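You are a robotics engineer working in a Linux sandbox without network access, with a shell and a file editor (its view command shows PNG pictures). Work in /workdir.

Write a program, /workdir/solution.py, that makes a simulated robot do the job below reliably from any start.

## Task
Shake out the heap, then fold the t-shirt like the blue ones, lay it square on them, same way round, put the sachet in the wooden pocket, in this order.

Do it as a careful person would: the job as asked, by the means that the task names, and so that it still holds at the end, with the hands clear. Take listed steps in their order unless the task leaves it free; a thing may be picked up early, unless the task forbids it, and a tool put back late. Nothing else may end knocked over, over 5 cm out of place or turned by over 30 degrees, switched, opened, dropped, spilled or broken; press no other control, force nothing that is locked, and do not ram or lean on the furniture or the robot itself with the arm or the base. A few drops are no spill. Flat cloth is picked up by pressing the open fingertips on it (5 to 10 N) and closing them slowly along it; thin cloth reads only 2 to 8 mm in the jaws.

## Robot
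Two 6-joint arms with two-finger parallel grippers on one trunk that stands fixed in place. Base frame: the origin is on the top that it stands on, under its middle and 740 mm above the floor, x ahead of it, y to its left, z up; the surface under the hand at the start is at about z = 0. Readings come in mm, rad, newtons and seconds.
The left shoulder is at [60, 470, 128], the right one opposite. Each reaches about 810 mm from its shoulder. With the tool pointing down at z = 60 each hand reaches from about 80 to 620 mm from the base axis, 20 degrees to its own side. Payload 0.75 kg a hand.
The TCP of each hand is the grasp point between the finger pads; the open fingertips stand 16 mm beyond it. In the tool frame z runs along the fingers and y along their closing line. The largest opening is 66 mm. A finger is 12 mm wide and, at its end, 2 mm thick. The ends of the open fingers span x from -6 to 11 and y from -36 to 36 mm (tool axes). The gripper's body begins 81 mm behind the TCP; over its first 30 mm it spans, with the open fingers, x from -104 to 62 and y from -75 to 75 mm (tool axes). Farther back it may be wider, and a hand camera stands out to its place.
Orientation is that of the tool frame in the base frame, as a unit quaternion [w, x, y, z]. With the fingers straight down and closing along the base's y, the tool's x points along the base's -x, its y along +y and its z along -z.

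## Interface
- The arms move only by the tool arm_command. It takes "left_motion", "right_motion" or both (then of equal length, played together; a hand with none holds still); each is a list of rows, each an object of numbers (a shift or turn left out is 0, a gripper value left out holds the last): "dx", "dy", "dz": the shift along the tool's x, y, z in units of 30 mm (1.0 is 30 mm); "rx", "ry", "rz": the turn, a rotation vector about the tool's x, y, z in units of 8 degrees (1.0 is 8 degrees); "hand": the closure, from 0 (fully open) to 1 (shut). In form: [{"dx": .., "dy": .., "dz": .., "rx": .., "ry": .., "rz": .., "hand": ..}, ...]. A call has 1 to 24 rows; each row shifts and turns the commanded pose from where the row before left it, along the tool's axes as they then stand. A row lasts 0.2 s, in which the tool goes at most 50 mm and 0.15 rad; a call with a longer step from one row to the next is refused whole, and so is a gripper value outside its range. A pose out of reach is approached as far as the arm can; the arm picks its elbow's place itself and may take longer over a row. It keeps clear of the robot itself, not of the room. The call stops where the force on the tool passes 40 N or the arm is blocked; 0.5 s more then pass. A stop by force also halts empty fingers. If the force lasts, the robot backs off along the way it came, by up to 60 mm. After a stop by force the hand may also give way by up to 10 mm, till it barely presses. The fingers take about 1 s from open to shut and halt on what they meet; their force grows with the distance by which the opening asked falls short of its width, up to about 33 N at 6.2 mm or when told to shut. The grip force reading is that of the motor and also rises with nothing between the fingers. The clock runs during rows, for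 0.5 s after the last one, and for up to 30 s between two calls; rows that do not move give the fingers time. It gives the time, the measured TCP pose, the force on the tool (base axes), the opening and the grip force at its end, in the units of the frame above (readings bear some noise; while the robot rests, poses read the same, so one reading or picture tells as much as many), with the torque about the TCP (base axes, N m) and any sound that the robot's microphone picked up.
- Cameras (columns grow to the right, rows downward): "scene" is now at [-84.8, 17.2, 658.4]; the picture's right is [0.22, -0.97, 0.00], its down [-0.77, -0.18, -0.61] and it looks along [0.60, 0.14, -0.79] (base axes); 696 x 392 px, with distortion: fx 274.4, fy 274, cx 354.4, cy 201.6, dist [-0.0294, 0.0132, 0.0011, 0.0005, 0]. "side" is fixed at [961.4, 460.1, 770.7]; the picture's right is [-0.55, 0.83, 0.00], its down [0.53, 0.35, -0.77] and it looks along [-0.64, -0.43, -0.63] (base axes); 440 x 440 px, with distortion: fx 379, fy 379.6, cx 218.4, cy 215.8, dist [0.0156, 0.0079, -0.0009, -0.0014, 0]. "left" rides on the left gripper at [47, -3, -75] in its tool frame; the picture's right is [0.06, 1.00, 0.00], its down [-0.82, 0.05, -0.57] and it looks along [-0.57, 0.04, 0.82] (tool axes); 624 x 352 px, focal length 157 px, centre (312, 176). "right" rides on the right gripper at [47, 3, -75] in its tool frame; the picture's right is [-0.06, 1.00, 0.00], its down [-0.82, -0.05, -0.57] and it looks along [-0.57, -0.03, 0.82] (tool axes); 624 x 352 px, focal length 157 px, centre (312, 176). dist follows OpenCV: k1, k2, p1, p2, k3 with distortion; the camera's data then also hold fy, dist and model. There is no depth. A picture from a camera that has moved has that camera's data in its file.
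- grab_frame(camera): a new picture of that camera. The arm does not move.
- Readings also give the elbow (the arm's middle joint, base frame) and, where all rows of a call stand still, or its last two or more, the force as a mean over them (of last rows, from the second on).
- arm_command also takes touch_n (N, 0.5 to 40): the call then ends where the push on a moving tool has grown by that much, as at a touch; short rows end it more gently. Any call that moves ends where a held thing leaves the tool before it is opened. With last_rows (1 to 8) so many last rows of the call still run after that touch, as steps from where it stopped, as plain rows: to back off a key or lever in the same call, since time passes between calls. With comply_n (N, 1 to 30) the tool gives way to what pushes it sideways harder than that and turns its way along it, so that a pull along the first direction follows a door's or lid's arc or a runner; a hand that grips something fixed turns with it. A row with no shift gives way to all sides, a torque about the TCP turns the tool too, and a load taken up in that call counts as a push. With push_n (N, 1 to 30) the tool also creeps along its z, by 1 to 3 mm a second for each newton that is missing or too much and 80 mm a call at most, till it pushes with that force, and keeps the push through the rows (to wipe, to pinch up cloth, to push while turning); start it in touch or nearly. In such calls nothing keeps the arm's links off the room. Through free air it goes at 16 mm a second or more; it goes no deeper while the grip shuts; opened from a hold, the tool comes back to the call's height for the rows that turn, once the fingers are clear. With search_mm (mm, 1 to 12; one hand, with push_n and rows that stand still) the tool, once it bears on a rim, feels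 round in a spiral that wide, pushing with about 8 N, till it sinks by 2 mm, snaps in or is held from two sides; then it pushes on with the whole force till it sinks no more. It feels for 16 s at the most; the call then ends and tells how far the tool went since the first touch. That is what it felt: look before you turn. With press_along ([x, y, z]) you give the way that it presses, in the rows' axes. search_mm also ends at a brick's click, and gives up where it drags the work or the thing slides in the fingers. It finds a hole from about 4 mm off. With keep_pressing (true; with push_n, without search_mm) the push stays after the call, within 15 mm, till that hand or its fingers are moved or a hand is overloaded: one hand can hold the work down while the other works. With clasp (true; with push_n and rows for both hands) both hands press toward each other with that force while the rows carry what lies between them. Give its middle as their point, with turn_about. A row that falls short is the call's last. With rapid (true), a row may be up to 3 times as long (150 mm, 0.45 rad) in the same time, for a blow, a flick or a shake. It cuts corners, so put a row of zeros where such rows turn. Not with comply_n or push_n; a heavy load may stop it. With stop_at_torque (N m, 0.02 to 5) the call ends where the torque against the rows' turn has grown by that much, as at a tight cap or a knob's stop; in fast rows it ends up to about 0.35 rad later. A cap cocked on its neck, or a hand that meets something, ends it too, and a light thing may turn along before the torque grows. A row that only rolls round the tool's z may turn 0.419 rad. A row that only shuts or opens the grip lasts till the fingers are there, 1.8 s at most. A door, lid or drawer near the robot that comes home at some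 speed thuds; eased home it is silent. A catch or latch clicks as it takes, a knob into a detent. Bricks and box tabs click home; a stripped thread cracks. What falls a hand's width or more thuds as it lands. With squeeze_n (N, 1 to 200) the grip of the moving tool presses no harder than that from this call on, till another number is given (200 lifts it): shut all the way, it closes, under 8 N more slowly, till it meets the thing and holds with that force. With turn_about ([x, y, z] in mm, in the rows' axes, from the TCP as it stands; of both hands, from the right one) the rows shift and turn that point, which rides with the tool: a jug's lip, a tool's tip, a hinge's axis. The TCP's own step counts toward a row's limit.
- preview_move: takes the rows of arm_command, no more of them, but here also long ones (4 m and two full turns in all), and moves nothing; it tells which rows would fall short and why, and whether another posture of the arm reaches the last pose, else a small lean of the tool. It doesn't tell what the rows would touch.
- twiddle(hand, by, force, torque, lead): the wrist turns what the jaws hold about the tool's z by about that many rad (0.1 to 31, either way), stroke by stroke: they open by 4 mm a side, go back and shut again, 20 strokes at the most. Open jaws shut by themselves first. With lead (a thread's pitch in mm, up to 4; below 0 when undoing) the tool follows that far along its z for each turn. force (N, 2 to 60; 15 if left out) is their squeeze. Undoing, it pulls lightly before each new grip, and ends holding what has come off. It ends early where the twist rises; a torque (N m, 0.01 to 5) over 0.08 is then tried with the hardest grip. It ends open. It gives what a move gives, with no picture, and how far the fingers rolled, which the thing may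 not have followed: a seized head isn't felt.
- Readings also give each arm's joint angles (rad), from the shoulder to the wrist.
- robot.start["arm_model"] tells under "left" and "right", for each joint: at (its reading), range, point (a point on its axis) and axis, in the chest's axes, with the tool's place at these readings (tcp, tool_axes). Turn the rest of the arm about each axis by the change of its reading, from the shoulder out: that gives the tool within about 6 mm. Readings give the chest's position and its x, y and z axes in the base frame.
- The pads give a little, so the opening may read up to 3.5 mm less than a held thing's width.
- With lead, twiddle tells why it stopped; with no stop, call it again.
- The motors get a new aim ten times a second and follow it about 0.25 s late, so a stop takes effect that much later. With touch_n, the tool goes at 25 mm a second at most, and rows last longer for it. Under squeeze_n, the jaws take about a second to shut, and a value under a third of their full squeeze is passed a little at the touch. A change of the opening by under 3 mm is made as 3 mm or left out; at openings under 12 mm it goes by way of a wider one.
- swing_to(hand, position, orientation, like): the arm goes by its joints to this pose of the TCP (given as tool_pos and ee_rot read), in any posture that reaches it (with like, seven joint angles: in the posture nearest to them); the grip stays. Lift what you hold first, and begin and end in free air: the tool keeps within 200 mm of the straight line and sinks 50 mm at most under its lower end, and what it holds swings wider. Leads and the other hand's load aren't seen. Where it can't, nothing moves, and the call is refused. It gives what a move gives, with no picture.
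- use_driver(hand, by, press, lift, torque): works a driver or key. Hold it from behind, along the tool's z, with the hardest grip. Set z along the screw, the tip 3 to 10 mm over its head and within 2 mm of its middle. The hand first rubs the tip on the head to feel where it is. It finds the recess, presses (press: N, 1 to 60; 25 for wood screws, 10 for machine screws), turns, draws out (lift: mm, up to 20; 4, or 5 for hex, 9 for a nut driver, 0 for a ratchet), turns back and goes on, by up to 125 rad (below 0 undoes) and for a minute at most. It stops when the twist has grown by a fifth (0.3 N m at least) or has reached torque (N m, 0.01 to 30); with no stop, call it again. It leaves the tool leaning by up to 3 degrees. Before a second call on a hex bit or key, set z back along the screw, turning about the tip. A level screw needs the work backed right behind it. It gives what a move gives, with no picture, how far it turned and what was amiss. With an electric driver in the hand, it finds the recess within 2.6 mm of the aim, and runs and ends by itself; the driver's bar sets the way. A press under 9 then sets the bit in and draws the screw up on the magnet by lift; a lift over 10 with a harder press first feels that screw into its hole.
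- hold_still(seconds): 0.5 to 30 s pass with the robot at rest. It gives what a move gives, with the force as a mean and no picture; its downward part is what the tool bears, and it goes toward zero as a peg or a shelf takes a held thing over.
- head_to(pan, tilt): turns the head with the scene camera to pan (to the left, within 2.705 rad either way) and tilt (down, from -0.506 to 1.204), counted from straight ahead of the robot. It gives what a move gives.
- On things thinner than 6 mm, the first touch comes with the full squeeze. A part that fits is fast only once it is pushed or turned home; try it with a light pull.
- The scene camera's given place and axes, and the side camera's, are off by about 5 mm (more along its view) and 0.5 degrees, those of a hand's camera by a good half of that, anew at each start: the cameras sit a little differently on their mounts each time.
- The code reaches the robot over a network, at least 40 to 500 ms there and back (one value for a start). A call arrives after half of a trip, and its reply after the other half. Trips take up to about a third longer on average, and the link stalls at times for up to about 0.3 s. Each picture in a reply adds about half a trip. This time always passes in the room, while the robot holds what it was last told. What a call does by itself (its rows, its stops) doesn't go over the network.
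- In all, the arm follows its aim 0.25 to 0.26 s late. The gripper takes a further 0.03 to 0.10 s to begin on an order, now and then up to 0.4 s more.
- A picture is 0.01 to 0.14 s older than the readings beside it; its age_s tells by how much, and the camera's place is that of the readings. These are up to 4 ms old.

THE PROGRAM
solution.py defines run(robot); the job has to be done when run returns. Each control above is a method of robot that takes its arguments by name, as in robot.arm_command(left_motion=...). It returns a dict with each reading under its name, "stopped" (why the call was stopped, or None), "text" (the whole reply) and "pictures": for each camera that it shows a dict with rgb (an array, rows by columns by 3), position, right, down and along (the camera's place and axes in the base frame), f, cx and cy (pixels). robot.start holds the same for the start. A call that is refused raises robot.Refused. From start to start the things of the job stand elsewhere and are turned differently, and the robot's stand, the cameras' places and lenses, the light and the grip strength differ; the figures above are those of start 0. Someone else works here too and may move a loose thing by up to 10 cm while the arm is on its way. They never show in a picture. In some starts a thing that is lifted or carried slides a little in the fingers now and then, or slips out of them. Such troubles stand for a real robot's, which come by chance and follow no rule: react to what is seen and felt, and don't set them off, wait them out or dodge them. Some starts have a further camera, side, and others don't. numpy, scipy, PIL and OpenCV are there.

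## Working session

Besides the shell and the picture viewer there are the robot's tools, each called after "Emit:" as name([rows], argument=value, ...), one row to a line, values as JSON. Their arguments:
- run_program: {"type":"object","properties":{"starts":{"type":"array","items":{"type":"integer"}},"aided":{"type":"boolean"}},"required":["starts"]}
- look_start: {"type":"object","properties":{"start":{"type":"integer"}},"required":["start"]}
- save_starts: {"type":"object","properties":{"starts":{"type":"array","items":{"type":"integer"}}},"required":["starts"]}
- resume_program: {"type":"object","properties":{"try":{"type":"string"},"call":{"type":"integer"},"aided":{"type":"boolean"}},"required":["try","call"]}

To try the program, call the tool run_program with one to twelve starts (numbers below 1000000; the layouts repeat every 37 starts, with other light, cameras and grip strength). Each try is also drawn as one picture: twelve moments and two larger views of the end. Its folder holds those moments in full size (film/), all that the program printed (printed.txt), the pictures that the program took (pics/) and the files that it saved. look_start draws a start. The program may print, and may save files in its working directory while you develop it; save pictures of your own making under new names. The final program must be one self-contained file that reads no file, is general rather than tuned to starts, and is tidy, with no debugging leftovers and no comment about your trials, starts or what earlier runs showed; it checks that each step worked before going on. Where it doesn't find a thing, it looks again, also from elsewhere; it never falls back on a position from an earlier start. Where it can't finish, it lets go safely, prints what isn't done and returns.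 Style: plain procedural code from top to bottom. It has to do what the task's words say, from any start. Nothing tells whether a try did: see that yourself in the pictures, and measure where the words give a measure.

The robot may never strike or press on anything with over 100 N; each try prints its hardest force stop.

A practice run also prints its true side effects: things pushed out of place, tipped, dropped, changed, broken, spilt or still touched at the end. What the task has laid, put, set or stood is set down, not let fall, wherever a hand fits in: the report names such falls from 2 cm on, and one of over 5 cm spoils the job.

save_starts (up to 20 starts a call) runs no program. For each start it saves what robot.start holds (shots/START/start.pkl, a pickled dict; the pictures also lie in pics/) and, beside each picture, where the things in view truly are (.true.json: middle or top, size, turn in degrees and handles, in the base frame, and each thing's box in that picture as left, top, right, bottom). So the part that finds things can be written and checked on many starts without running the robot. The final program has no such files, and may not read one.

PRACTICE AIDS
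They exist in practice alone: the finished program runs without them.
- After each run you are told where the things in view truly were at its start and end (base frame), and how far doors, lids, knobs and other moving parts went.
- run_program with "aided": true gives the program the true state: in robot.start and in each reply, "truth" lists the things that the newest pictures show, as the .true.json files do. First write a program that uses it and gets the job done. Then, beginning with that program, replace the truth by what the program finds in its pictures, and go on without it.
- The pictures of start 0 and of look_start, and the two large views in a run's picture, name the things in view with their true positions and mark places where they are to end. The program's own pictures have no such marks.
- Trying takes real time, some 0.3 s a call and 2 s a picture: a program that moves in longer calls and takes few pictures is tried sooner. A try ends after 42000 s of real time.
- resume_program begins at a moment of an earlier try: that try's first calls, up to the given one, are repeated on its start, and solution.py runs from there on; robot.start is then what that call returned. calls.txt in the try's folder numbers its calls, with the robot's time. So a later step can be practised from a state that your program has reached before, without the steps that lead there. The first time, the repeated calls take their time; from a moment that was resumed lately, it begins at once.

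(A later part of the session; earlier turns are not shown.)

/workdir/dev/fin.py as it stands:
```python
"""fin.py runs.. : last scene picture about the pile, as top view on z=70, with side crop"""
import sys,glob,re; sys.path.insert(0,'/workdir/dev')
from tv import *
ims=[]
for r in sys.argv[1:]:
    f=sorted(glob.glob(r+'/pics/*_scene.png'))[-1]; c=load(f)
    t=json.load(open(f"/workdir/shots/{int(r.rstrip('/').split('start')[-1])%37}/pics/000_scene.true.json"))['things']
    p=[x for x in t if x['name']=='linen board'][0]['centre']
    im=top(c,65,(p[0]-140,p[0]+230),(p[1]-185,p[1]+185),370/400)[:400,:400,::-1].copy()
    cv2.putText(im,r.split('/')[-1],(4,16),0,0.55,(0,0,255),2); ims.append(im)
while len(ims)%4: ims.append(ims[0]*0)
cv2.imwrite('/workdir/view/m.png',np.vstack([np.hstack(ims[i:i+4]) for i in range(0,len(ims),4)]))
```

Emit:
run_program(starts=[17,4,32,15,6,26,27,9,20,21,5,30], aided=true)

```text
start 17: the program ran to its end; ended at 177 s after 111 calls; force stops 1, the hardest at 43 N; side effects: none; picture: runs/010_start17/film.png
truly, at the start (base frame, mm): yellow t-shirt middle [327.0, 45.0, 32.0], its own corners (two of the hem, then the upper outer ends) [[402.0, 19.0, 1.0], [332.0, 39.0, 1.0], [318.0, 155.0, 1.0], [348.0, -47.0, 1.0]], the middle of its top edge [258.0, 97.0, 5.0], 21% lying open; sachet middle [435.0, -394.0, 11.0], turned 35.0 degrees; wooden pocket top [259.0, 370.0, 8.0], turned 80.0 degrees; folded blue t-shirt middle [433.0, 337.0, 39.0], turned 81.0 degrees; linen board middle [386.0, 348.0, 13.0], turned 80.0 degrees; folded blue t-shirt middle [433.0, 348.0, 18.0], turned 79.0 degrees
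truly, at the end (base frame, mm): yellow t-shirt middle [394.0, 358.0, 67.0], its own corners (two of the hem, then the upper outer ends) [[320.0, 359.0, 70.0], [389.0, 387.0, 51.0], [324.0, 414.0, 18.0], [278.0, 348.0, 32.0]], the middle of its top edge [359.0, 363.0, 52.0], 26% lying open; sachet middle [435.0, -394.0, 11.0], turned 35.0 degrees; wooden pocket top [259.0, 370.0, 8.0], turned 80.0 degrees; folded blue t-shirt middle [433.0, 337.0, 39.0], turned 81.0 degrees; folded blue t-shirt middle [433.0, 348.0, 18.0], turned 79.0 degrees; linen board middle [386.0, 348.0, 13.0], turned 80.0 degrees

start 4: the program ran to its end; ended at 159 s after 102 calls; force stops 0; side effects: none; picture: runs/010_start4/film.png
truly, at the start (base frame, mm): yellow t-shirt middle [271.0, 15.0, 32.0], its own corners (two of the hem, then the upper outer ends) [[341.0, 52.0, 1.0], [279.0, 15.0, 1.0], [185.0, 84.0, 1.0], [353.0, -32.0, 1.0]], the middle of its top edge [185.0, 1.0, 5.0], 20% lying open; sachet middle [401.0, -437.0, 11.0], turned -6.0 degrees; wooden pocket top [261.0, 345.0, 8.0], turned 86.0 degrees; folded blue t-shirt middle [438.0, 328.0, 39.0], turned 86.0 degrees; linen board middle [390.0, 335.0, 13.0], turned 86.0 degrees; folded blue t-shirt middle [437.0, 337.0, 18.0], turned 85.0 degrees
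truly, at the end (base frame, mm): yellow t-shirt middle [424.0, 336.0, 66.0], its own corners (two of the hem, then the upper outer ends) [[342.0, 284.0, 57.0], [447.0, 398.0, 55.0], [333.0, 425.0, 47.0], [409.0, 362.0, 51.0]], the middle of its top edge [304.0, 317.0, 35.0], 28% lying open; sachet middle [401.0, -437.0, 11.0], turned -6.0 degrees; wooden pocket top [261.0, 345.0, 8.0], turned 86.0 degrees; folded blue t-shirt middle [438.0, 328.0, 39.0], turned 86.0 degrees; folded blue t-shirt middle [437.0, 337.0, 18.0], turned 85.0 degrees; linen board middle [390.0, 335.0, 13.0], turned 86.0 degrees

start 32: the program ran to its end; ended at 159 s after 102 calls; force stops 0; side effects: none; picture: runs/010_start32/film.png
truly, at the start (base frame, mm): yellow t-shirt middle [434.0, 15.0, 32.0], its own corners (two of the hem, then the upper outer ends) [[513.0, 11.0, 1.0], [440.0, 11.0, 1.0], [396.0, 119.0, 1.0], [480.0, -68.0, 1.0]], the middle of its top edge [353.0, 47.0, 5.0], 21% lying open; sachet middle [429.0, -399.0, 11.0], turned -73.0 degrees; wooden pocket top [287.0, 387.0, 8.0], turned 89.0 degrees; folded blue t-shirt middle [464.0, 381.0, 39.0], turned 89.0 degrees; linen board middle [416.0, 384.0, 13.0], turned 89.0 degrees; folded blue t-shirt middle [463.0, 387.0, 18.0], turned 88.0 degrees
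truly, at the end (base frame, mm): yellow t-shirt middle [453.0, 366.0, 66.0], its own corners (two of the hem, then the upper outer ends) [[394.0, 267.0, 50.0], [376.0, 427.0, 51.0], [339.0, 459.0, 21.0], [467.0, 372.0, 65.0]], the middle of its top edge [392.0, 372.0, 51.0], 29% lying open; sachet middle [429.0, -399.0, 11.0], turned -73.0 degrees; wooden pocket top [287.0, 387.0, 8.0], turned 89.0 degrees; folded blue t-shirt middle [465.0, 381.0, 39.0], turned 89.0 degrees; folded blue t-shirt middle [463.0, 387.0, 18.0], turned 88.0 degrees; linen board middle [416.0, 384.0, 13.0], turned 89.0 degrees

start 15: the program ran to its end; ended at 134 s after 105 calls; force stops 0; side effects: none; picture: runs/010_start15/film.png
truly, at the start (base frame, mm): yellow t-shirt middle [313.0, 21.0, 32.0], its own corners (two of the hem, then the upper outer ends) [[392.0, 12.0, 1.0], [320.0, 17.0, 1.0], [282.0, 127.0, 1.0], [355.0, -64.0, 1.0]], the middle of its top edge [235.0, 58.0, 5.0], 21% lying open; sachet middle [446.0, -422.0, 11.0], turned 89.0 degrees; wooden pocket top [269.0, 350.0, 8.0], turned 84.0 degrees; folded blue t-shirt middle [446.0, 329.0, 39.0], turned 85.0 degrees; linen board middle [398.0, 337.0, 13.0], turned 84.0 degrees; folded blue t-shirt middle [444.0, 339.0, 18.0], turned 84.0 degrees
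truly, at the end (base frame, mm): yellow t-shirt middle [434.0, 334.0, 68.0], its own corners (two of the hem, then the upper outer ends) [[364.0, 284.0, 67.0], [367.0, 420.0, 51.0], [306.0, 384.0, 59.0], [445.0, 291.0, 74.0]], the middle of its top edge [387.0, 365.0, 51.0], 27% lying open; sachet middle [446.0, -422.0, 11.0], turned 89.0 degrees; wooden pocket top [269.0, 350.0, 8.0], turned 84.0 degrees; folded blue t-shirt middle [446.0, 329.0, 39.0], turned 85.0 degrees; folded blue t-shirt middle [444.0, 339.0, 18.0], turned 84.0 degrees; linen board middle [398.0, 337.0, 13.0], turned 84.0 degrees

start 6: the program ran to its end; ended at 147 s after 93 calls; force stops 0; side effects: none; picture: runs/010_start6/film.png
truly, at the start (base frame, mm): yellow t-shirt middle [288.0, 29.0, 32.0], its own corners (two of the hem, then the upper outer ends) [[363.0, 55.0, 1.0], [295.0, 28.0, 1.0], [213.0, 111.0, 1.0], [361.0, -30.0, 1.0]], the middle of its top edge [201.0, 28.0, 5.0], 20% lying open; sachet middle [334.0, -414.0, 11.0], turned -19.0 degrees; wooden pocket top [212.0, 323.0, 8.0], turned 94.0 degrees; folded blue t-shirt middle [389.0, 333.0, 39.0], turned 95.0 degrees; linen board middle [340.0, 332.0, 13.0], turned 94.0 degrees; folded blue t-shirt middle [384.0, 334.0, 18.0], turned 93.0 degrees
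truly, at the end (base frame, mm): yellow t-shirt middle [380.0, 354.0, 69.0], its own corners (two of the hem, then the upper outer ends) [[270.0, 306.0, 46.0], [316.0, 427.0, 24.0], [351.0, 403.0, 67.0], [368.0, 317.0, 64.0]], the middle of its top edge [317.0, 385.0, 51.0], 27% lying open; sachet middle [334.0, -414.0, 11.0], turned -19.0 degrees; wooden pocket top [212.0, 323.0, 8.0], turned 94.0 degrees; folded blue t-shirt middle [389.0, 333.0, 39.0], turned 95.0 degrees; folded blue t-shirt middle [384.0, 334.0, 18.0], turned 93.0 degrees; linen board middle [340.0, 332.0, 13.0], turned 94.0 degrees

start 26: the program ran to its end; ended at 153 s after 103 calls; force stops 0; side effects: none; picture: runs/010_start26/film.png
truly, at the start (base frame, mm): yellow t-shirt middle [380.0, -37.0, 32.0], its own corners (two of the hem, then the upper outer ends) [[459.0, -40.0, 1.0], [387.0, -41.0, 1.0], [340.0, 66.0, 1.0], [428.0, -119.0, 1.0]], the middle of its top edge [299.0, -7.0, 5.0], 21% lying open; sachet middle [478.0, -470.0, 11.0], turned 25.0 degrees; wooden pocket top [343.0, 308.0, 8.0], turned 78.0 degrees; folded blue t-shirt middle [515.0, 268.0, 39.0], turned 78.0 degrees; linen board middle [469.0, 281.0, 13.0], turned 78.0 degrees; folded blue t-shirt middle [516.0, 277.0, 18.0], turned 77.0 degrees
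truly, at the end (base frame, mm): yellow t-shirt middle [531.0, 273.0, 69.0], its own corners (two of the hem, then the upper outer ends) [[413.0, 215.0, 54.0], [447.0, 376.0, 59.0], [523.0, 257.0, 82.0], [551.0, 298.0, 63.0]], the middle of its top edge [442.0, 285.0, 61.0], 27% lying open; sachet middle [478.0, -470.0, 11.0], turned 25.0 degrees; wooden pocket top [343.0, 308.0, 8.0], turned 78.0 degrees; folded blue t-shirt middle [516.0, 268.0, 39.0], turned 78.0 degrees; folded blue t-shirt middle [516.0, 277.0, 18.0], turned 77.0 degrees; linen board middle [469.0, 281.0, 13.0], turned 78.0 degrees

start 27: the program ran to its end; ended at 157 s after 101 calls; force stops 0; side effects: none; picture: runs/010_start27/film.png
truly, at the start (base frame, mm): yellow t-shirt middle [493.0, 126.0, 32.0], its own corners (two of the hem, then the upper outer ends) [[572.0, 134.0, 1.0], [500.0, 122.0, 1.0], [440.0, 222.0, 1.0], [552.0, 51.0, 1.0]], the middle of its top edge [409.0, 144.0, 5.0], 20% lying open; sachet middle [568.0, -315.0, 11.0], turned 67.0 degrees; wooden pocket top [378.0, 421.0, 8.0], turned 104.0 degrees; linen board middle [503.0, 453.0, 13.0], turned 104.0 degrees; folded blue t-shirt middle [550.0, 462.0, 39.0], turned 105.0 degrees; folded blue t-shirt middle [546.0, 461.0, 18.0], turned 104.0 degrees
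truly, at the end (base frame, mm): yellow t-shirt middle [531.0, 441.0, 70.0], its own corners (two of the hem, then the upper outer ends) [[515.0, 408.0, 51.0], [469.0, 486.0, 51.0], [401.0, 511.0, 49.0], [517.0, 370.0, 51.0]], the middle of its top edge [474.0, 448.0, 51.0], 26% lying open; sachet middle [568.0, -315.0, 11.0], turned 67.0 degrees; wooden pocket top [378.0, 421.0, 8.0], turned 104.0 degrees; folded blue t-shirt middle [550.0, 462.0, 39.0], turned 105.0 degrees; folded blue t-shirt middle [546.0, 461.0, 18.0], turned 104.0 degrees; linen board middle [503.0, 453.0, 13.0], turned 104.0 degrees

start 9: the program ran to its end; ended at 136 s after 80 calls; force stops 1, the hardest at 48 N; side effects: none; picture: runs/010_start9/film.png
truly, at the start (base frame, mm): yellow t-shirt middle [424.0, 155.0, 32.0], its own corners (two of the hem, then the upper outer ends) [[500.0, 178.0, 1.0], [432.0, 153.0, 1.0], [353.0, 240.0, 1.0], [495.0, 93.0, 1.0]], the middle of its top edge [337.0, 158.0, 5.0], 21% lying open; sachet middle [429.0, -315.0, 11.0], turned 131.0 degrees; wooden pocket top [252.0, 461.0, 8.0], turned 90.0 degrees; folded blue t-shirt middle [430.0, 458.0, 39.0], turned 91.0 degrees; linen board middle [381.0, 461.0, 13.0], turned 90.0 degrees; folded blue t-shirt middle [428.0, 463.0, 18.0], turned 89.0 degrees
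truly, at the end (base frame, mm): yellow t-shirt middle [373.0, -3.0, 15.0], its own corners (two of the hem, then the upper outer ends) [[157.0, -91.0, 9.0], [209.0, 57.0, 20.0], [429.0, 22.0, 40.0], [431.0, -17.0, 23.0]], the middle of its top edge [516.0, -10.0, 2.0], 43% lying open; sachet middle [429.0, -315.0, 11.0], turned 131.0 degrees; wooden pocket top [252.0, 461.0, 8.0], turned 90.0 degrees; linen board middle [381.0, 461.0, 13.0], turned 90.0 degrees; folded blue t-shirt middle [430.0, 458.0, 39.0], turned 91.0 degrees; folded blue t-shirt middle [428.0, 463.0, 18.0], turned 89.0 degrees

start 20: the program ran to its end; ended at 114 s after 83 calls; force stops 0; side effects: none; picture: runs/010_start20/film.png
truly, at the start (base frame, mm): yellow t-shirt middle [466.0, 116.0, 32.0], its own corners (two of the hem, then the upper outer ends) [[540.0, 143.0, 1.0], [473.0, 115.0, 1.0], [391.0, 197.0, 1.0], [540.0, 58.0, 1.0]], the middle of its top edge [379.0, 114.0, 5.0], 20% lying open; sachet middle [488.0, -344.0, 11.0], turned 108.0 degrees; wooden pocket top [342.0, 379.0, 8.0], turned 109.0 degrees; linen board middle [465.0, 420.0, 13.0], turned 109.0 degrees; folded blue t-shirt middle [511.0, 433.0, 39.0], turned 109.0 degrees; folded blue t-shirt middle [507.0, 435.0, 18.0], turned 108.0 degrees
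truly, at the end (base frame, mm): yellow t-shirt middle [506.0, 432.0, 68.0], its own corners (two of the hem, then the upper outer ends) [[452.0, 353.0, 52.0], [394.0, 494.0, 42.0], [489.0, 462.0, 71.0], [493.0, 365.0, 65.0]], the middle of its top edge [443.0, 415.0, 51.0], 30% lying open; sachet middle [488.0, -344.0, 11.0], turned 108.0 degrees; wooden pocket top [342.0, 379.0, 8.0], turned 109.0 degrees; folded blue t-shirt middle [511.0, 433.0, 39.0], turned 109.0 degrees; folded blue t-shirt middle [507.0, 435.0, 18.0], turned 108.0 degrees; linen board middle [465.0, 420.0, 13.0], turned 109.0 degrees

start 21: the program ran to its end; ended at 162 s after 102 calls; force stops 0; side effects: none; picture: runs/010_start21/film.png
truly, at the start (base frame, mm): yellow t-shirt middle [336.0, 45.0, 32.0], its own corners (two of the hem, then the upper outer ends) [[415.0, 46.0, 1.0], [342.0, 41.0, 1.0], [290.0, 145.0, 1.0], [387.0, -34.0, 1.0]], the middle of its top edge [253.0, 71.0, 5.0], 21% lying open; sachet middle [361.0, -446.0, 11.0], turned -25.0 degrees; wooden pocket top [212.0, 385.0, 8.0], turned 70.0 degrees; folded blue t-shirt middle [378.0, 323.0, 39.0], turned 71.0 degrees; folded blue t-shirt middle [380.0, 328.0, 18.0], turned 70.0 degrees; linen board middle [333.0, 342.0, 13.0], turned 70.0 degrees
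truly, at the end (base frame, mm): yellow t-shirt middle [358.0, 347.0, 72.0], its own corners (two of the hem, then the upper outer ends) [[246.0, 308.0, 47.0], [302.0, 439.0, 23.0], [259.0, 385.0, 69.0], [384.0, 341.0, 65.0]], the middle of its top edge [330.0, 379.0, 51.0], 24% lying open; sachet middle [361.0, -446.0, 11.0], turned -25.0 degrees; wooden pocket top [212.0, 385.0, 8.0], turned 70.0 degrees; folded blue t-shirt middle [378.0, 323.0, 39.0], turned 71.0 degrees; folded blue t-shirt middle [380.0, 328.0, 18.0], turned 70.0 degrees; linen board middle [334.0, 342.0, 13.0], turned 70.0 degrees

start 5: the program ran to its end; ended at 158 s after 99 calls; force stops 1, the hardest at 48 N; side effects: none; picture: runs/010_start5/film.png
truly, at the start (base frame, mm): yellow t-shirt middle [465.0, 34.0, 32.0], its own corners (two of the hem, then the upper outer ends) [[540.0, 60.0, 1.0], [472.0, 33.0, 1.0], [390.0, 116.0, 1.0], [538.0, -25.0, 1.0]], the middle of its top edge [378.0, 33.0, 5.0], 20% lying open; sachet middle [524.0, -381.0, 11.0], turned -3.0 degrees; wooden pocket top [395.0, 301.0, 8.0], turned 102.0 degrees; linen board middle [521.0, 327.0, 13.0], turned 102.0 degrees; folded blue t-shirt middle [569.0, 334.0, 39.0], turned 102.0 degrees; folded blue t-shirt middle [565.0, 333.0, 18.0], turned 101.0 degrees
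truly, at the end (base frame, mm): yellow t-shirt middle [561.0, 348.0, 68.0], its own corners (two of the hem, then the upper outer ends) [[470.0, 282.0, 51.0], [511.0, 410.0, 67.0], [559.0, 361.0, 58.0], [486.0, 266.0, 70.0]], the middle of its top edge [471.0, 319.0, 51.0], 25% lying open; sachet middle [524.0, -381.0, 11.0], turned -3.0 degrees; wooden pocket top [395.0, 301.0, 8.0], turned 102.0 degrees; folded blue t-shirt middle [569.0, 334.0, 39.0], turned 102.0 degrees; folded blue t-shirt middle [565.0, 333.0, 18.0], turned 101.0 degrees; linen board middle [521.0, 327.0, 13.0], turned 102.0 degrees

start 30: the program ran to its end; ended at 135 s after 82 calls; force stops 0; side effects: none; picture: runs/010_start30/film.png
truly, at the start (base frame, mm): yellow t-shirt middle [369.0, 153.0, 32.0], its own corners (two of the hem, then the upper outer ends) [[436.0, 110.0, 1.0], [372.0, 146.0, 1.0], [387.0, 262.0, 1.0], [368.0, 59.0, 1.0]], the middle of its top edge [315.0, 221.0, 5.0], 20% lying open; sachet middle [60.0, -237.0, 11.0], turned -68.0 degrees; wooden pocket top [555.0, 432.0, 8.0], turned 34.0 degrees; folded blue t-shirt middle [652.0, 284.0, 39.0], turned 35.0 degrees; linen board middle [627.0, 325.0, 13.0], turned 34.0 degrees; folded blue t-shirt middle [660.0, 291.0, 18.0], turned 33.0 degrees
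truly, at the end (base frame, mm): yellow t-shirt middle [329.0, 76.0, 8.0], its own corners (two of the hem, then the upper outer ends) [[117.0, 20.0, 17.0], [119.0, 135.0, 14.0], [391.0, 103.0, 25.0], [395.0, 105.0, 16.0]], the middle of its top edge [526.0, 83.0, 2.0], 58% lying open; sachet middle [60.0, -237.0, 11.0], turned -68.0 degrees; wooden pocket top [555.0, 432.0, 8.0], turned 34.0 degrees
```

```bash
cd /workdir && python3 dev/fin.py runs/010_start{17,4,32,15,6,26,27,20,21,5}
```

```text
(no output)
```

View /workdir/view/m.png

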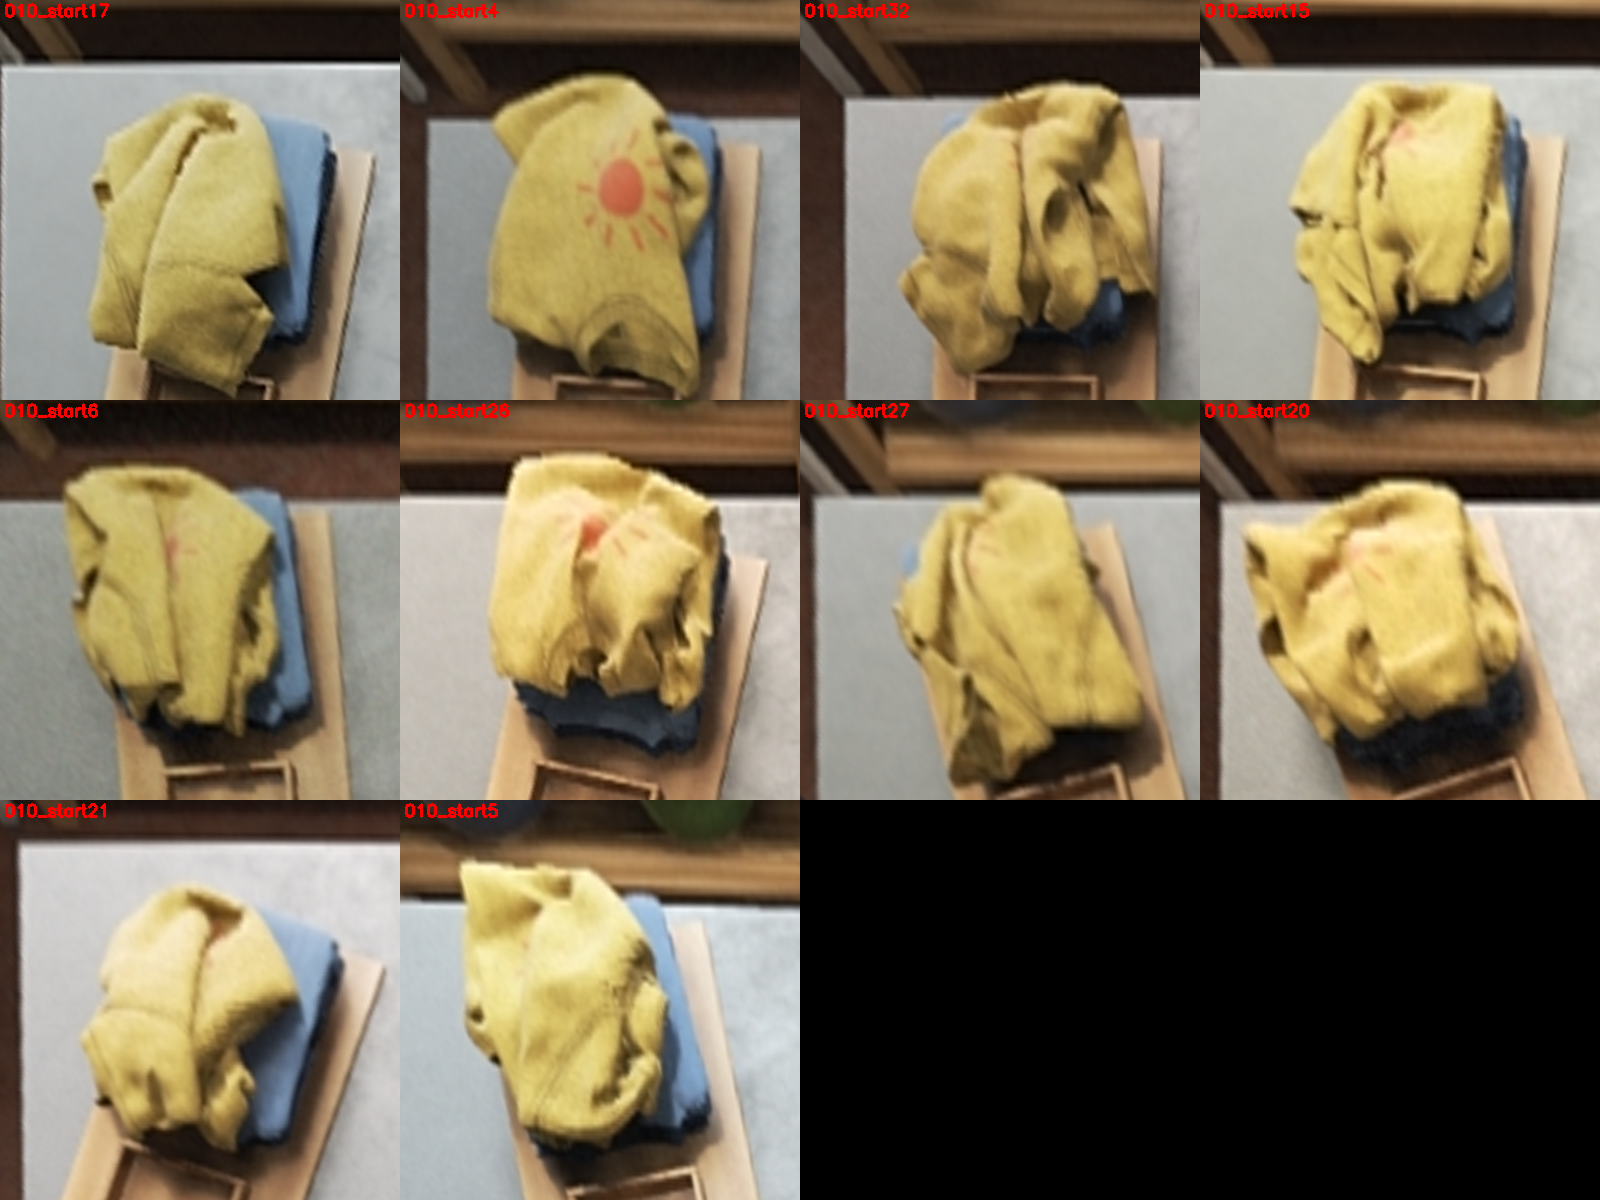

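```bash
cd /workdir && ls -la --time-style=full-iso runs/010_start17 runs/010_start20 | head -30; python3 dev/tv.py -s 250 -c scene -k 1:9 -b 60,620,-280,280 runs/010_start{17,4,32,15,6,26} -o view/a.png; python3 dev/tv.py -s 250 -c scene -k 1:9 -b 60,620,-280,280 runs/010_start{27,9,20,21,5,30} -o view/b.png
```

```text
runs/010_start17:
total 1564
drwxr-xr-x  4 agent agent    4096 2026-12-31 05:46:22.844264153 +0000 .
drwxr-xr-x 35 agent agent    4096 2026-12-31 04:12:56.048515948 +0000 ..
-rw-r--r--  1 agent agent    2437 1970-01-01 00:00:00.000000000 +0000 calls.txt
drwxr-xr-x  2 agent agent    4096 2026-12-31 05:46:22.824264154 +0000 film
-rw-r--r--  1 agent agent 1531741 1970-01-01 00:00:00.000000000 +0000 film.png
-rw-r--r--  1 agent agent    9718 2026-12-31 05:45:41.764265998 +0000 log.txt
drwxr-xr-x  2 agent agent    4096 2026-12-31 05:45:50.226931727 +0000 pics
-rw-r--r--  1 agent agent       0 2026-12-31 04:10:37.415483169 +0000 printed.txt
-rw-r--r--  1 agent agent   33373 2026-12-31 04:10:36.844384986 +0000 solution.py

runs/010_start20:
total 1496
drwxr-xr-x  4 agent agent    4096 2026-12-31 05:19:51.716335609 +0000 .
drwxr-xr-x 35 agent agent    4096 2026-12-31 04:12:56.048515948 +0000 ..
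-rw-r--r--  1 agent agent    1785 1970-01-01 00:00:00.000000000 +0000 calls.txt
drwxr-xr-x  2 agent agent    4096 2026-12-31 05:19:51.704335610 +0000 film
-rw-r--r--  1 agent agent 1462854 1970-01-01 00:00:00.000000000 +0000 film.png
-rw-r--r--  1 agent agent    8056 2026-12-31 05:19:15.832337220 +0000 log.txt
drwxr-xr-x  2 agent agent    4096 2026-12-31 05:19:22.208736645 +0000 pics
-rw-r--r--  1 agent agent       0 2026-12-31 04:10:36.082106470 +0000 printed.txt
-rw-r--r--  1 agent agent   33373 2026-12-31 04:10:35.552638276 +0000 solution.py
```

View /workdir/view/a.png

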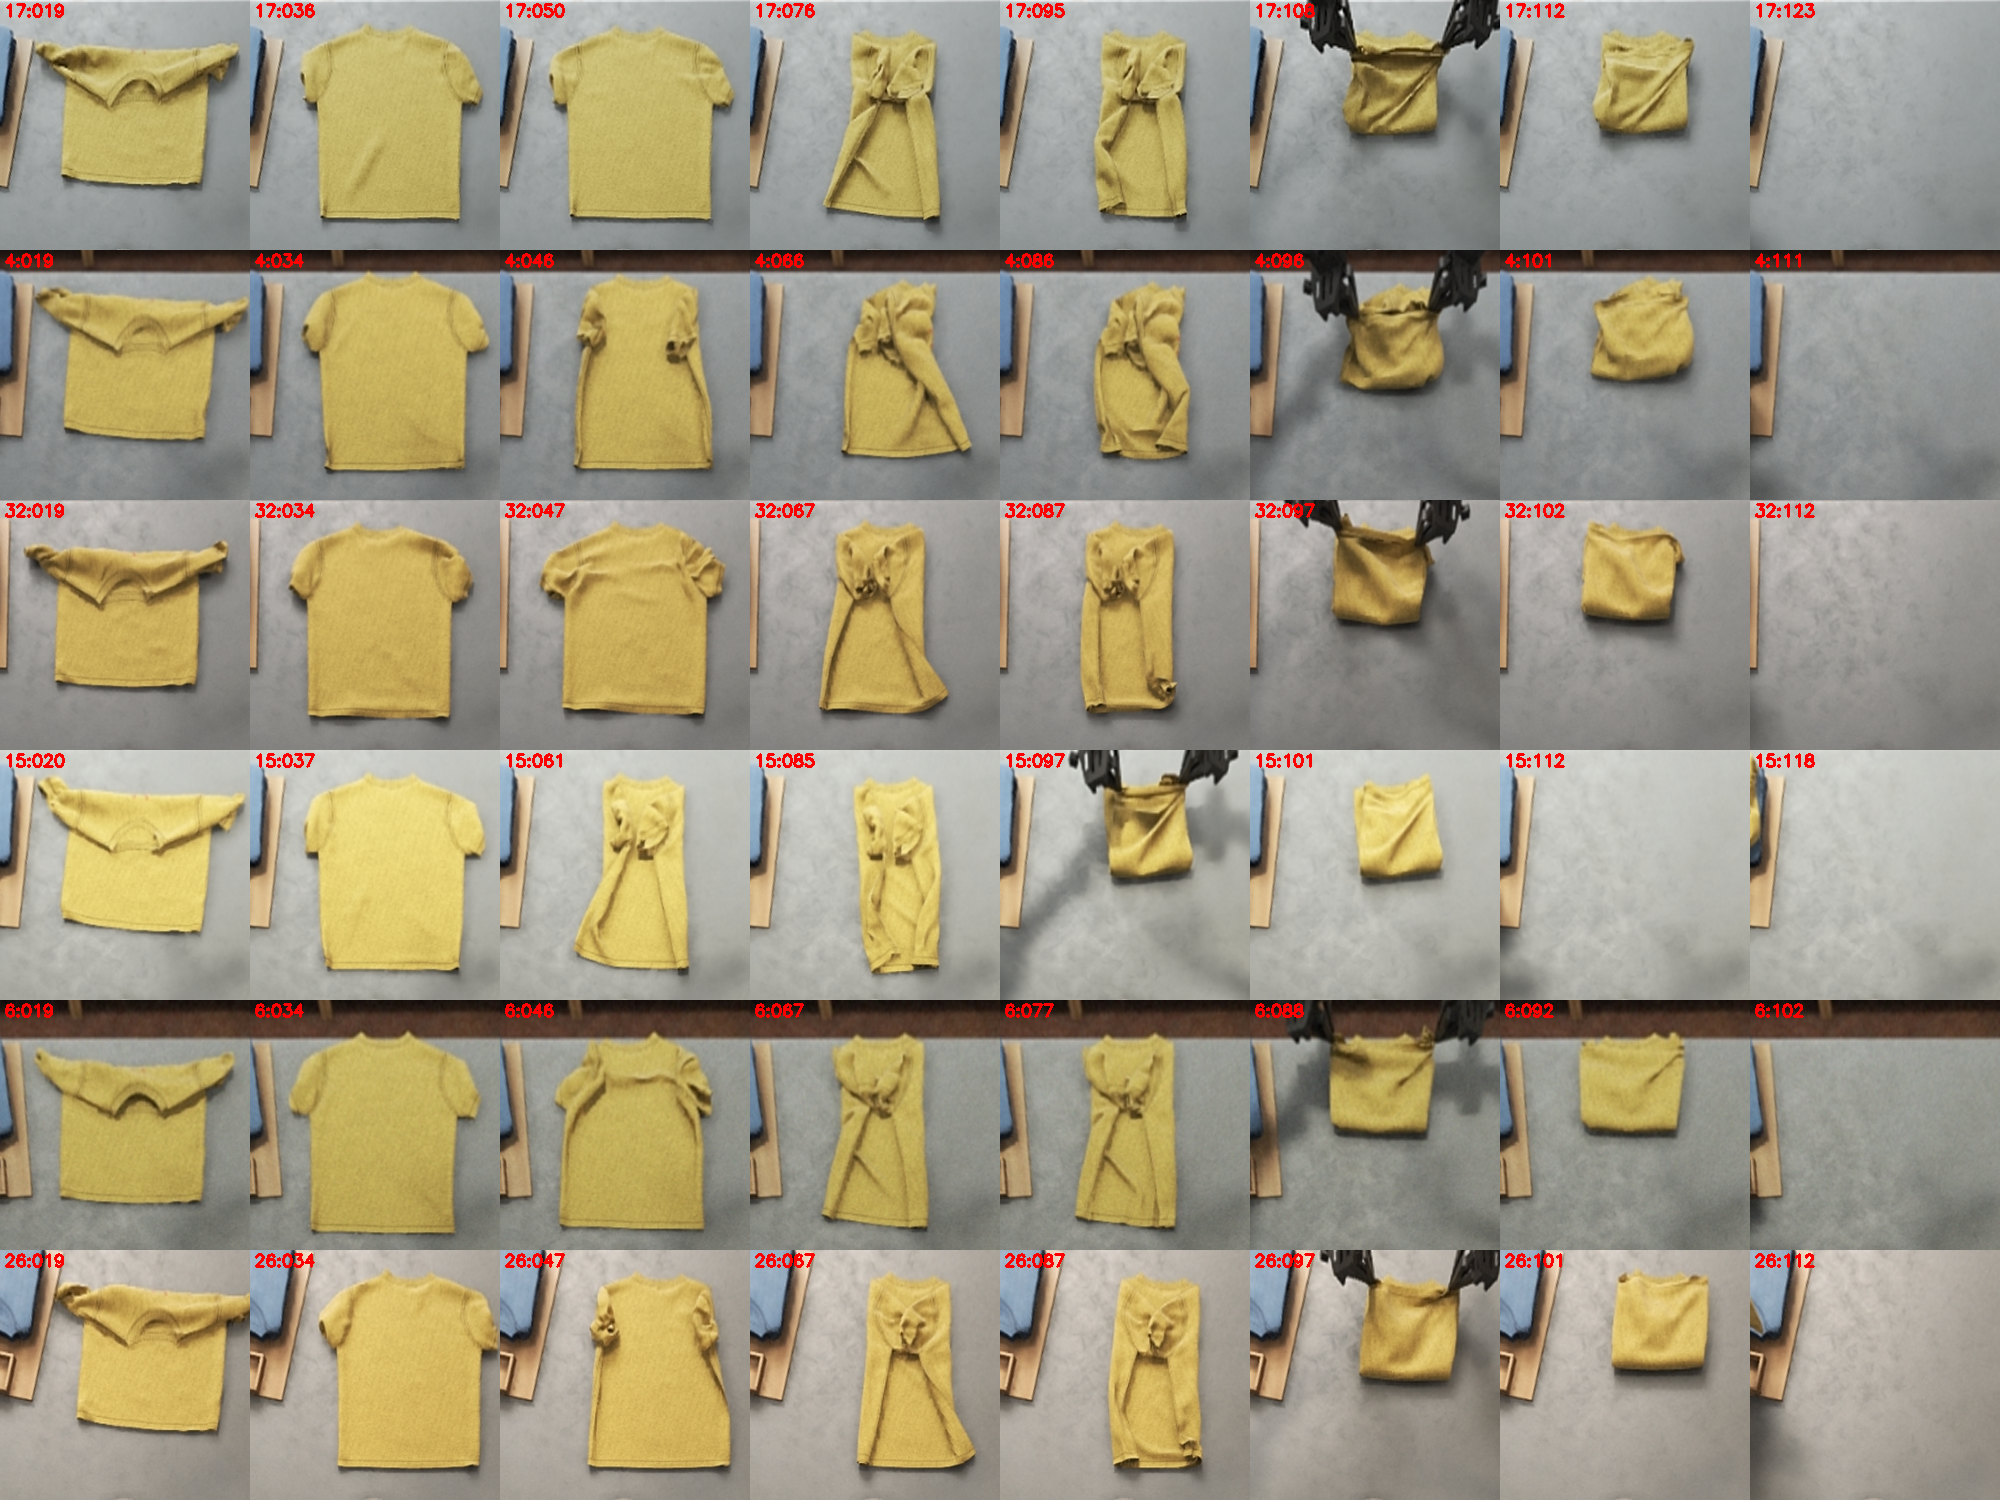

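View /workdir/view/b.png

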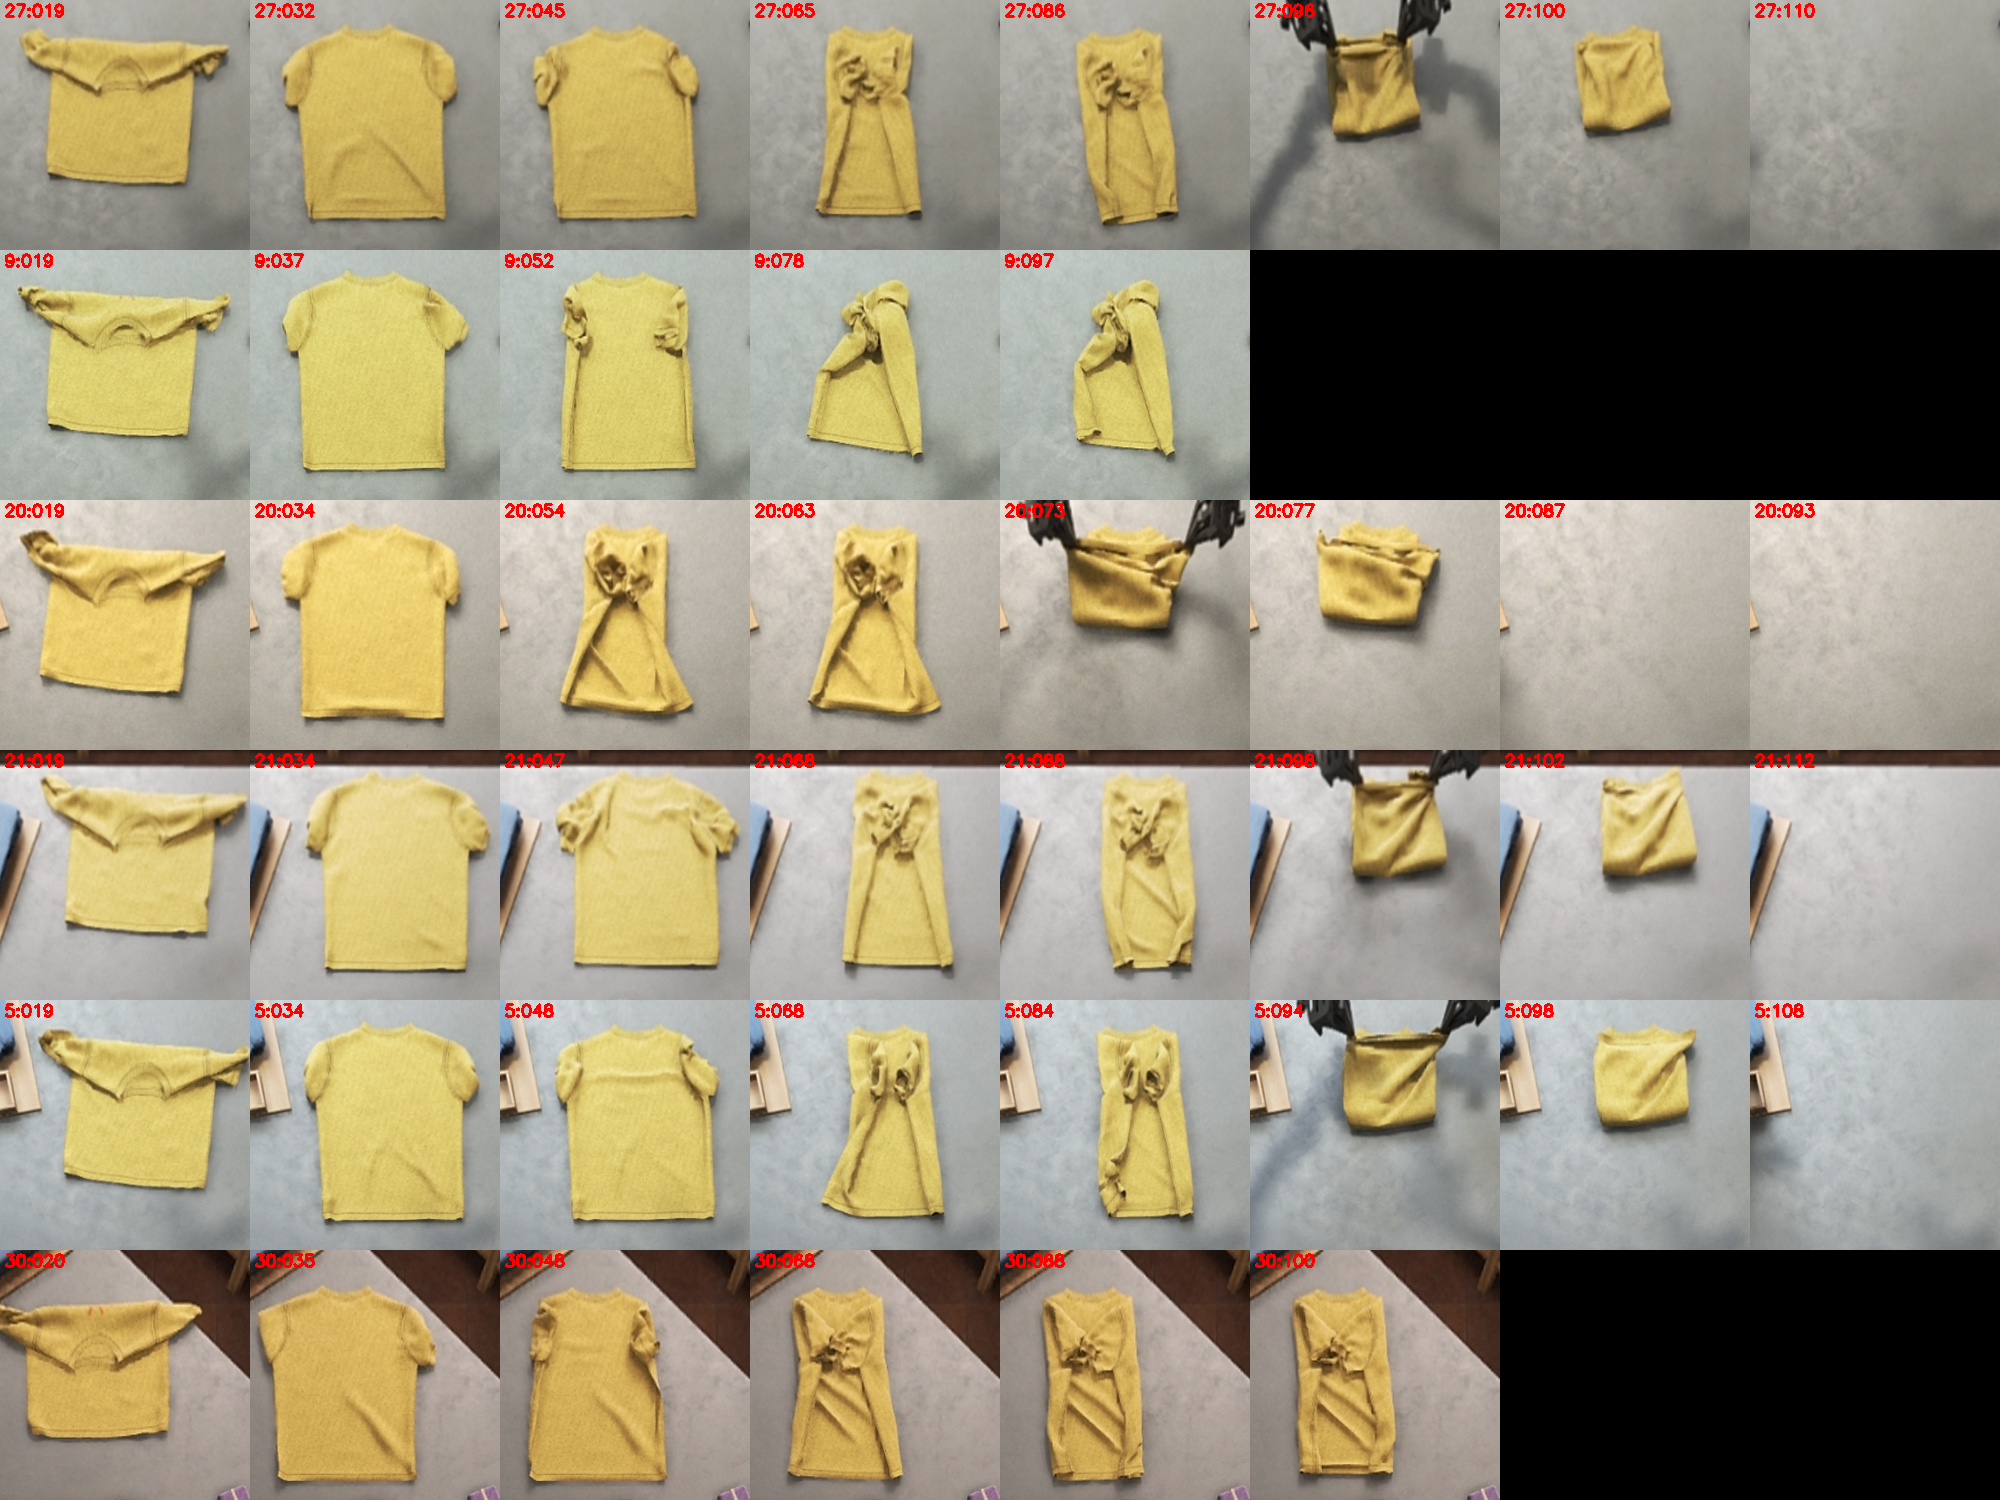

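```bash
cd /workdir && python3 dev/tv.py -s 330 -c side -k=-6: runs/010_start{17,4,32,15,6,26,27,20,21,5} -o view/a.png; cat runs/010_start6/log.txt | tail -60
```

```text
    r p=[ 380.8 -190.7   21.8] err=[2.  1.9 8.5] ang=[ 0.6 -0.6  0.2] F=[1.2, 0.9, 3.0] w=27.9 g=0.2
[pinch] t=73.5 stop=None
    l p=[387.3 143.1  19.3] err=[ 4.4  1.7 12.3] ang=[-1.  -1.   0.2] F=[-4.1, 7.4, 11.9] w=2.7 g=33.0
    r p=[ 381.8 -182.9   18.9] err=[ 2.8 -0.1 10.1] ang=[ 1.  -0.5 -0. ] F=[-3.1, -4.7, 7.0] w=3.6 g=33.0
   fold left L 103 beyond the line [np.float64(-2.0)] move -4.0
[over] t=79.5 stop=None
    l p=[383.4  -4.8  28.1] err=[-0.7  0.9  2.1] ang=[-0.  -0.2  0.2] F=[-6.6, 9.7, -0.7] w=2.7 g=33.4
   fold right L 103 beyond the line [np.float64(8.0)] move 16.0
[over] t=87.6 stop=None
    r p=[383.2 -17.4  33.5] err=[-0.7 -1.7  2.5] ang=[0.1 0.2 0.2] F=[-5.6, -8.3, -0.6] w=3.6 g=33.1
   truth top 40.0 own [[106.0, -86.0, 7.0], [127.0, 96.0, 17.0], [402.0, 27.0, 27.0], [389.0, -37.0, 26.0]] neck [526.0, -16.0, 2.0] open 0.55 corners [[109.0, -118.0, 7.0], [518.0, -107.0, 6.0], [500.0, 92.0, 6.0], [134.0, 116.0, 4.0]]
== fold_corners 91.0
corner left [ 31. 129. 127.  96.] slope -0.16
corner right [  9.  97. 103.  88.] slope -0.01
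   match left [-2.  2.] miss 77 of 1984
   side, edge [None, None]
   match right [ -6. -10.] miss 43 of 2047
   side, edge [None, None]
[down] t=97.0 stop=None
    l p=[179.6 110.   22. ] err=[ 3.8 -2.2  8.1] ang=[-1.1 -0.8  0.1] F=[0.6, -1.5, 4.6] w=25.5 g=0.0
    r p=[ 150.9 -124.9   21.3] err=[1.8 2.4 7.1] ang=[ 0.7 -0.7  0.5] F=[0.3, 0.4, 2.0] w=26.4 g=0.4
[pinch] t=99.5 stop=None
    l p=[178.2 105.1  21.4] err=[4.  1.9 9.9] ang=[-0.9 -1.   0. ] F=[0.0, 7.0, 12.1] w=0.0 g=25.7
    r p=[ 151.5 -117.8   17.5] err=[2.4 0.4 8.1] ang=[ 0.9 -0.8  0.2] F=[0.5, -6.1, 10.7] w=0.0 g=25.6
   MISSED
[failed] t=99.5 stop=None
    l p=[178.2 105.1  21.4] err=[4.  1.9 9.9] ang=[-0.9 -1.   0. ] F=[0.0, 7.0, 12.1] w=0.0 g=25.7
    r p=[ 151.5 -117.8   17.5] err=[2.4 0.4 8.1] ang=[ 0.9 -0.8  0.2] F=[0.5, -6.1, 10.7] w=0.0 g=25.6
   truth top 40.0 own [[105.0, -75.0, 9.0], [127.0, 86.0, 16.0], [401.0, 27.0, 27.0], [389.0, -38.0, 26.0]] neck [526.0, -16.0, 2.0] open 0.55 corners [[108.0, -110.0, 2.0], [518.0, -107.0, 6.0], [500.0, 92.0, 6.0], [132.0, 109.0, 2.0]]
== hem 102.7
strip [(20, 110, 111), (80, 111, 110), (140, 104, 107), (200, 94, 100), (260, 91, 97), (320, 94, 89), (380, 114, 88)] ext [   9. -111.] [443. 115.]
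   match left [ 6. 10.] miss 64 of 2247
   side, edge [None, np.float64(1.0)]
   match right [  2. -16.] miss 53 of 2305
   side, edge [None, np.float64(0.0)]
[down] t=109.3 stop=None
    l p=[143.5 111.   21.8] err=[ 4.4 -2.8  7.7] ang=[-1.  -1.  -0.3] F=[2.7, 8.9, 19.3] w=32.1 g=0.2
    r p=[ 119.5 -116.5   21. ] err=[-0.   2.2  6.8] ang=[ 0.7 -0.4  0.6] F=[0.3, 0.9, 2.9] w=32.1 g=0.1
[pinch] t=111.9 stop=None
    l p=[150.2 114.9  22.7] err=[-0.1  1.7  2.6] ang=[-0.3 -0.6 -0.1] F=[-3.1, 2.3, 1.8] w=2.4 g=33.0
    r p=[ 130.1 -116.6   17.5] err=[-0.6  2.7  7.3] ang=[ 1.2 -0.5  0.5] F=[-2.0, -0.6, 4.6] w=1.8 g=32.8
   hem fold at 212 line 217 move 10
[over] t=118.1 stop=None
    l p=[502.2  92.2  39.7] err=[-3.8  1.2  1.6] ang=[ 0.1  0.5 -0.1] F=[-6.9, 4.5, 0.0] w=2.4 g=33.3
    r p=[ 494.7 -133.5   41.3] err=[-5.   1.6  3.2] ang=[-0.1  0.6  0.3] F=[-4.8, -3.8, 1.0] w=1.8 g=33.3
   truth top 37.0 own [[522.0, -104.0, 19.0], [523.0, 76.0, 5.0], [405.0, 30.0, 23.0], [393.0, -41.0, 23.0]] neck [526.0, -15.0, 2.0] open 0.31 corners [[336.0, 92.0, 21.0], [319.0, -112.0, 21.0], [517.0, -123.0, 16.0], [515.0, 94.0, 16.0]]
== carry 121.8 [389.62117216 335.07317876   4.12087162]
packet length 224 width 223 mid 4 slopes 0.072 -0.057
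   match left [ 0. 12.] miss 63 of 2210
   side, edge [None, np.float64(1.0)]
[down] t=128.1 stop=None
    l p=[321.7   5.7  21.4] err=[ 4.8 -0.1  7.5] ang=[-0.5 -0.5 -0.1] F=[2.3, -2.0, 4.8] w=32.4 g=0.2
[pinch] t=130.7 stop=None
    l p=[325.6   2.3  21.4] err=[-2.4 -2.9 10.7] ang=[-0.7 -0.7 -0.3] F=[-6.1, 6.1, 7.9] w=3.0 g=33.0
[hang] t=135.5 stop=None
    l p=[232.9 331.9 308.8] err=[ 1.4 -2.1 -0.2] ang=[-0.6 -0.4 -0.2] F=[1.8, -2.6, 2.1] w=3.0 g=33.4
   truth top 305.0 own [[260.0, 314.0, 53.0], [219.0, 403.0, 86.0], [251.0, 380.0, 185.0], [262.0, 313.0, 179.0]] neck [289.0, 362.0, 84.0] open 0.11 corners [[180.0, 385.0, 270.0], [221.0, 248.0, 230.0], [319.0, 315.0, 129.0], [242.0, 410.0, 106.0]]
[set] t=140.5 stop=None
    l p=[486.7 353.5  76.1] err=[-4.  -1.   2.1] ang=[-0.6  0.4 -0.1] F=[-7.0, 0.8, 1.4] w=3.0 g=32.5
   truth top 107.0 own [[270.0, 306.0, 46.0], [316.0, 427.0, 24.0], [351.0, 403.0, 67.0], [368.0, 317.0, 64.0]] neck [317.0, 385.0, 51.0] open 0.27 corners [[265.0, 297.0, 49.0], [445.0, 259.0, 57.0], [478.0, 424.0, 70.0], [346.0, 456.0, 22.0]]
```

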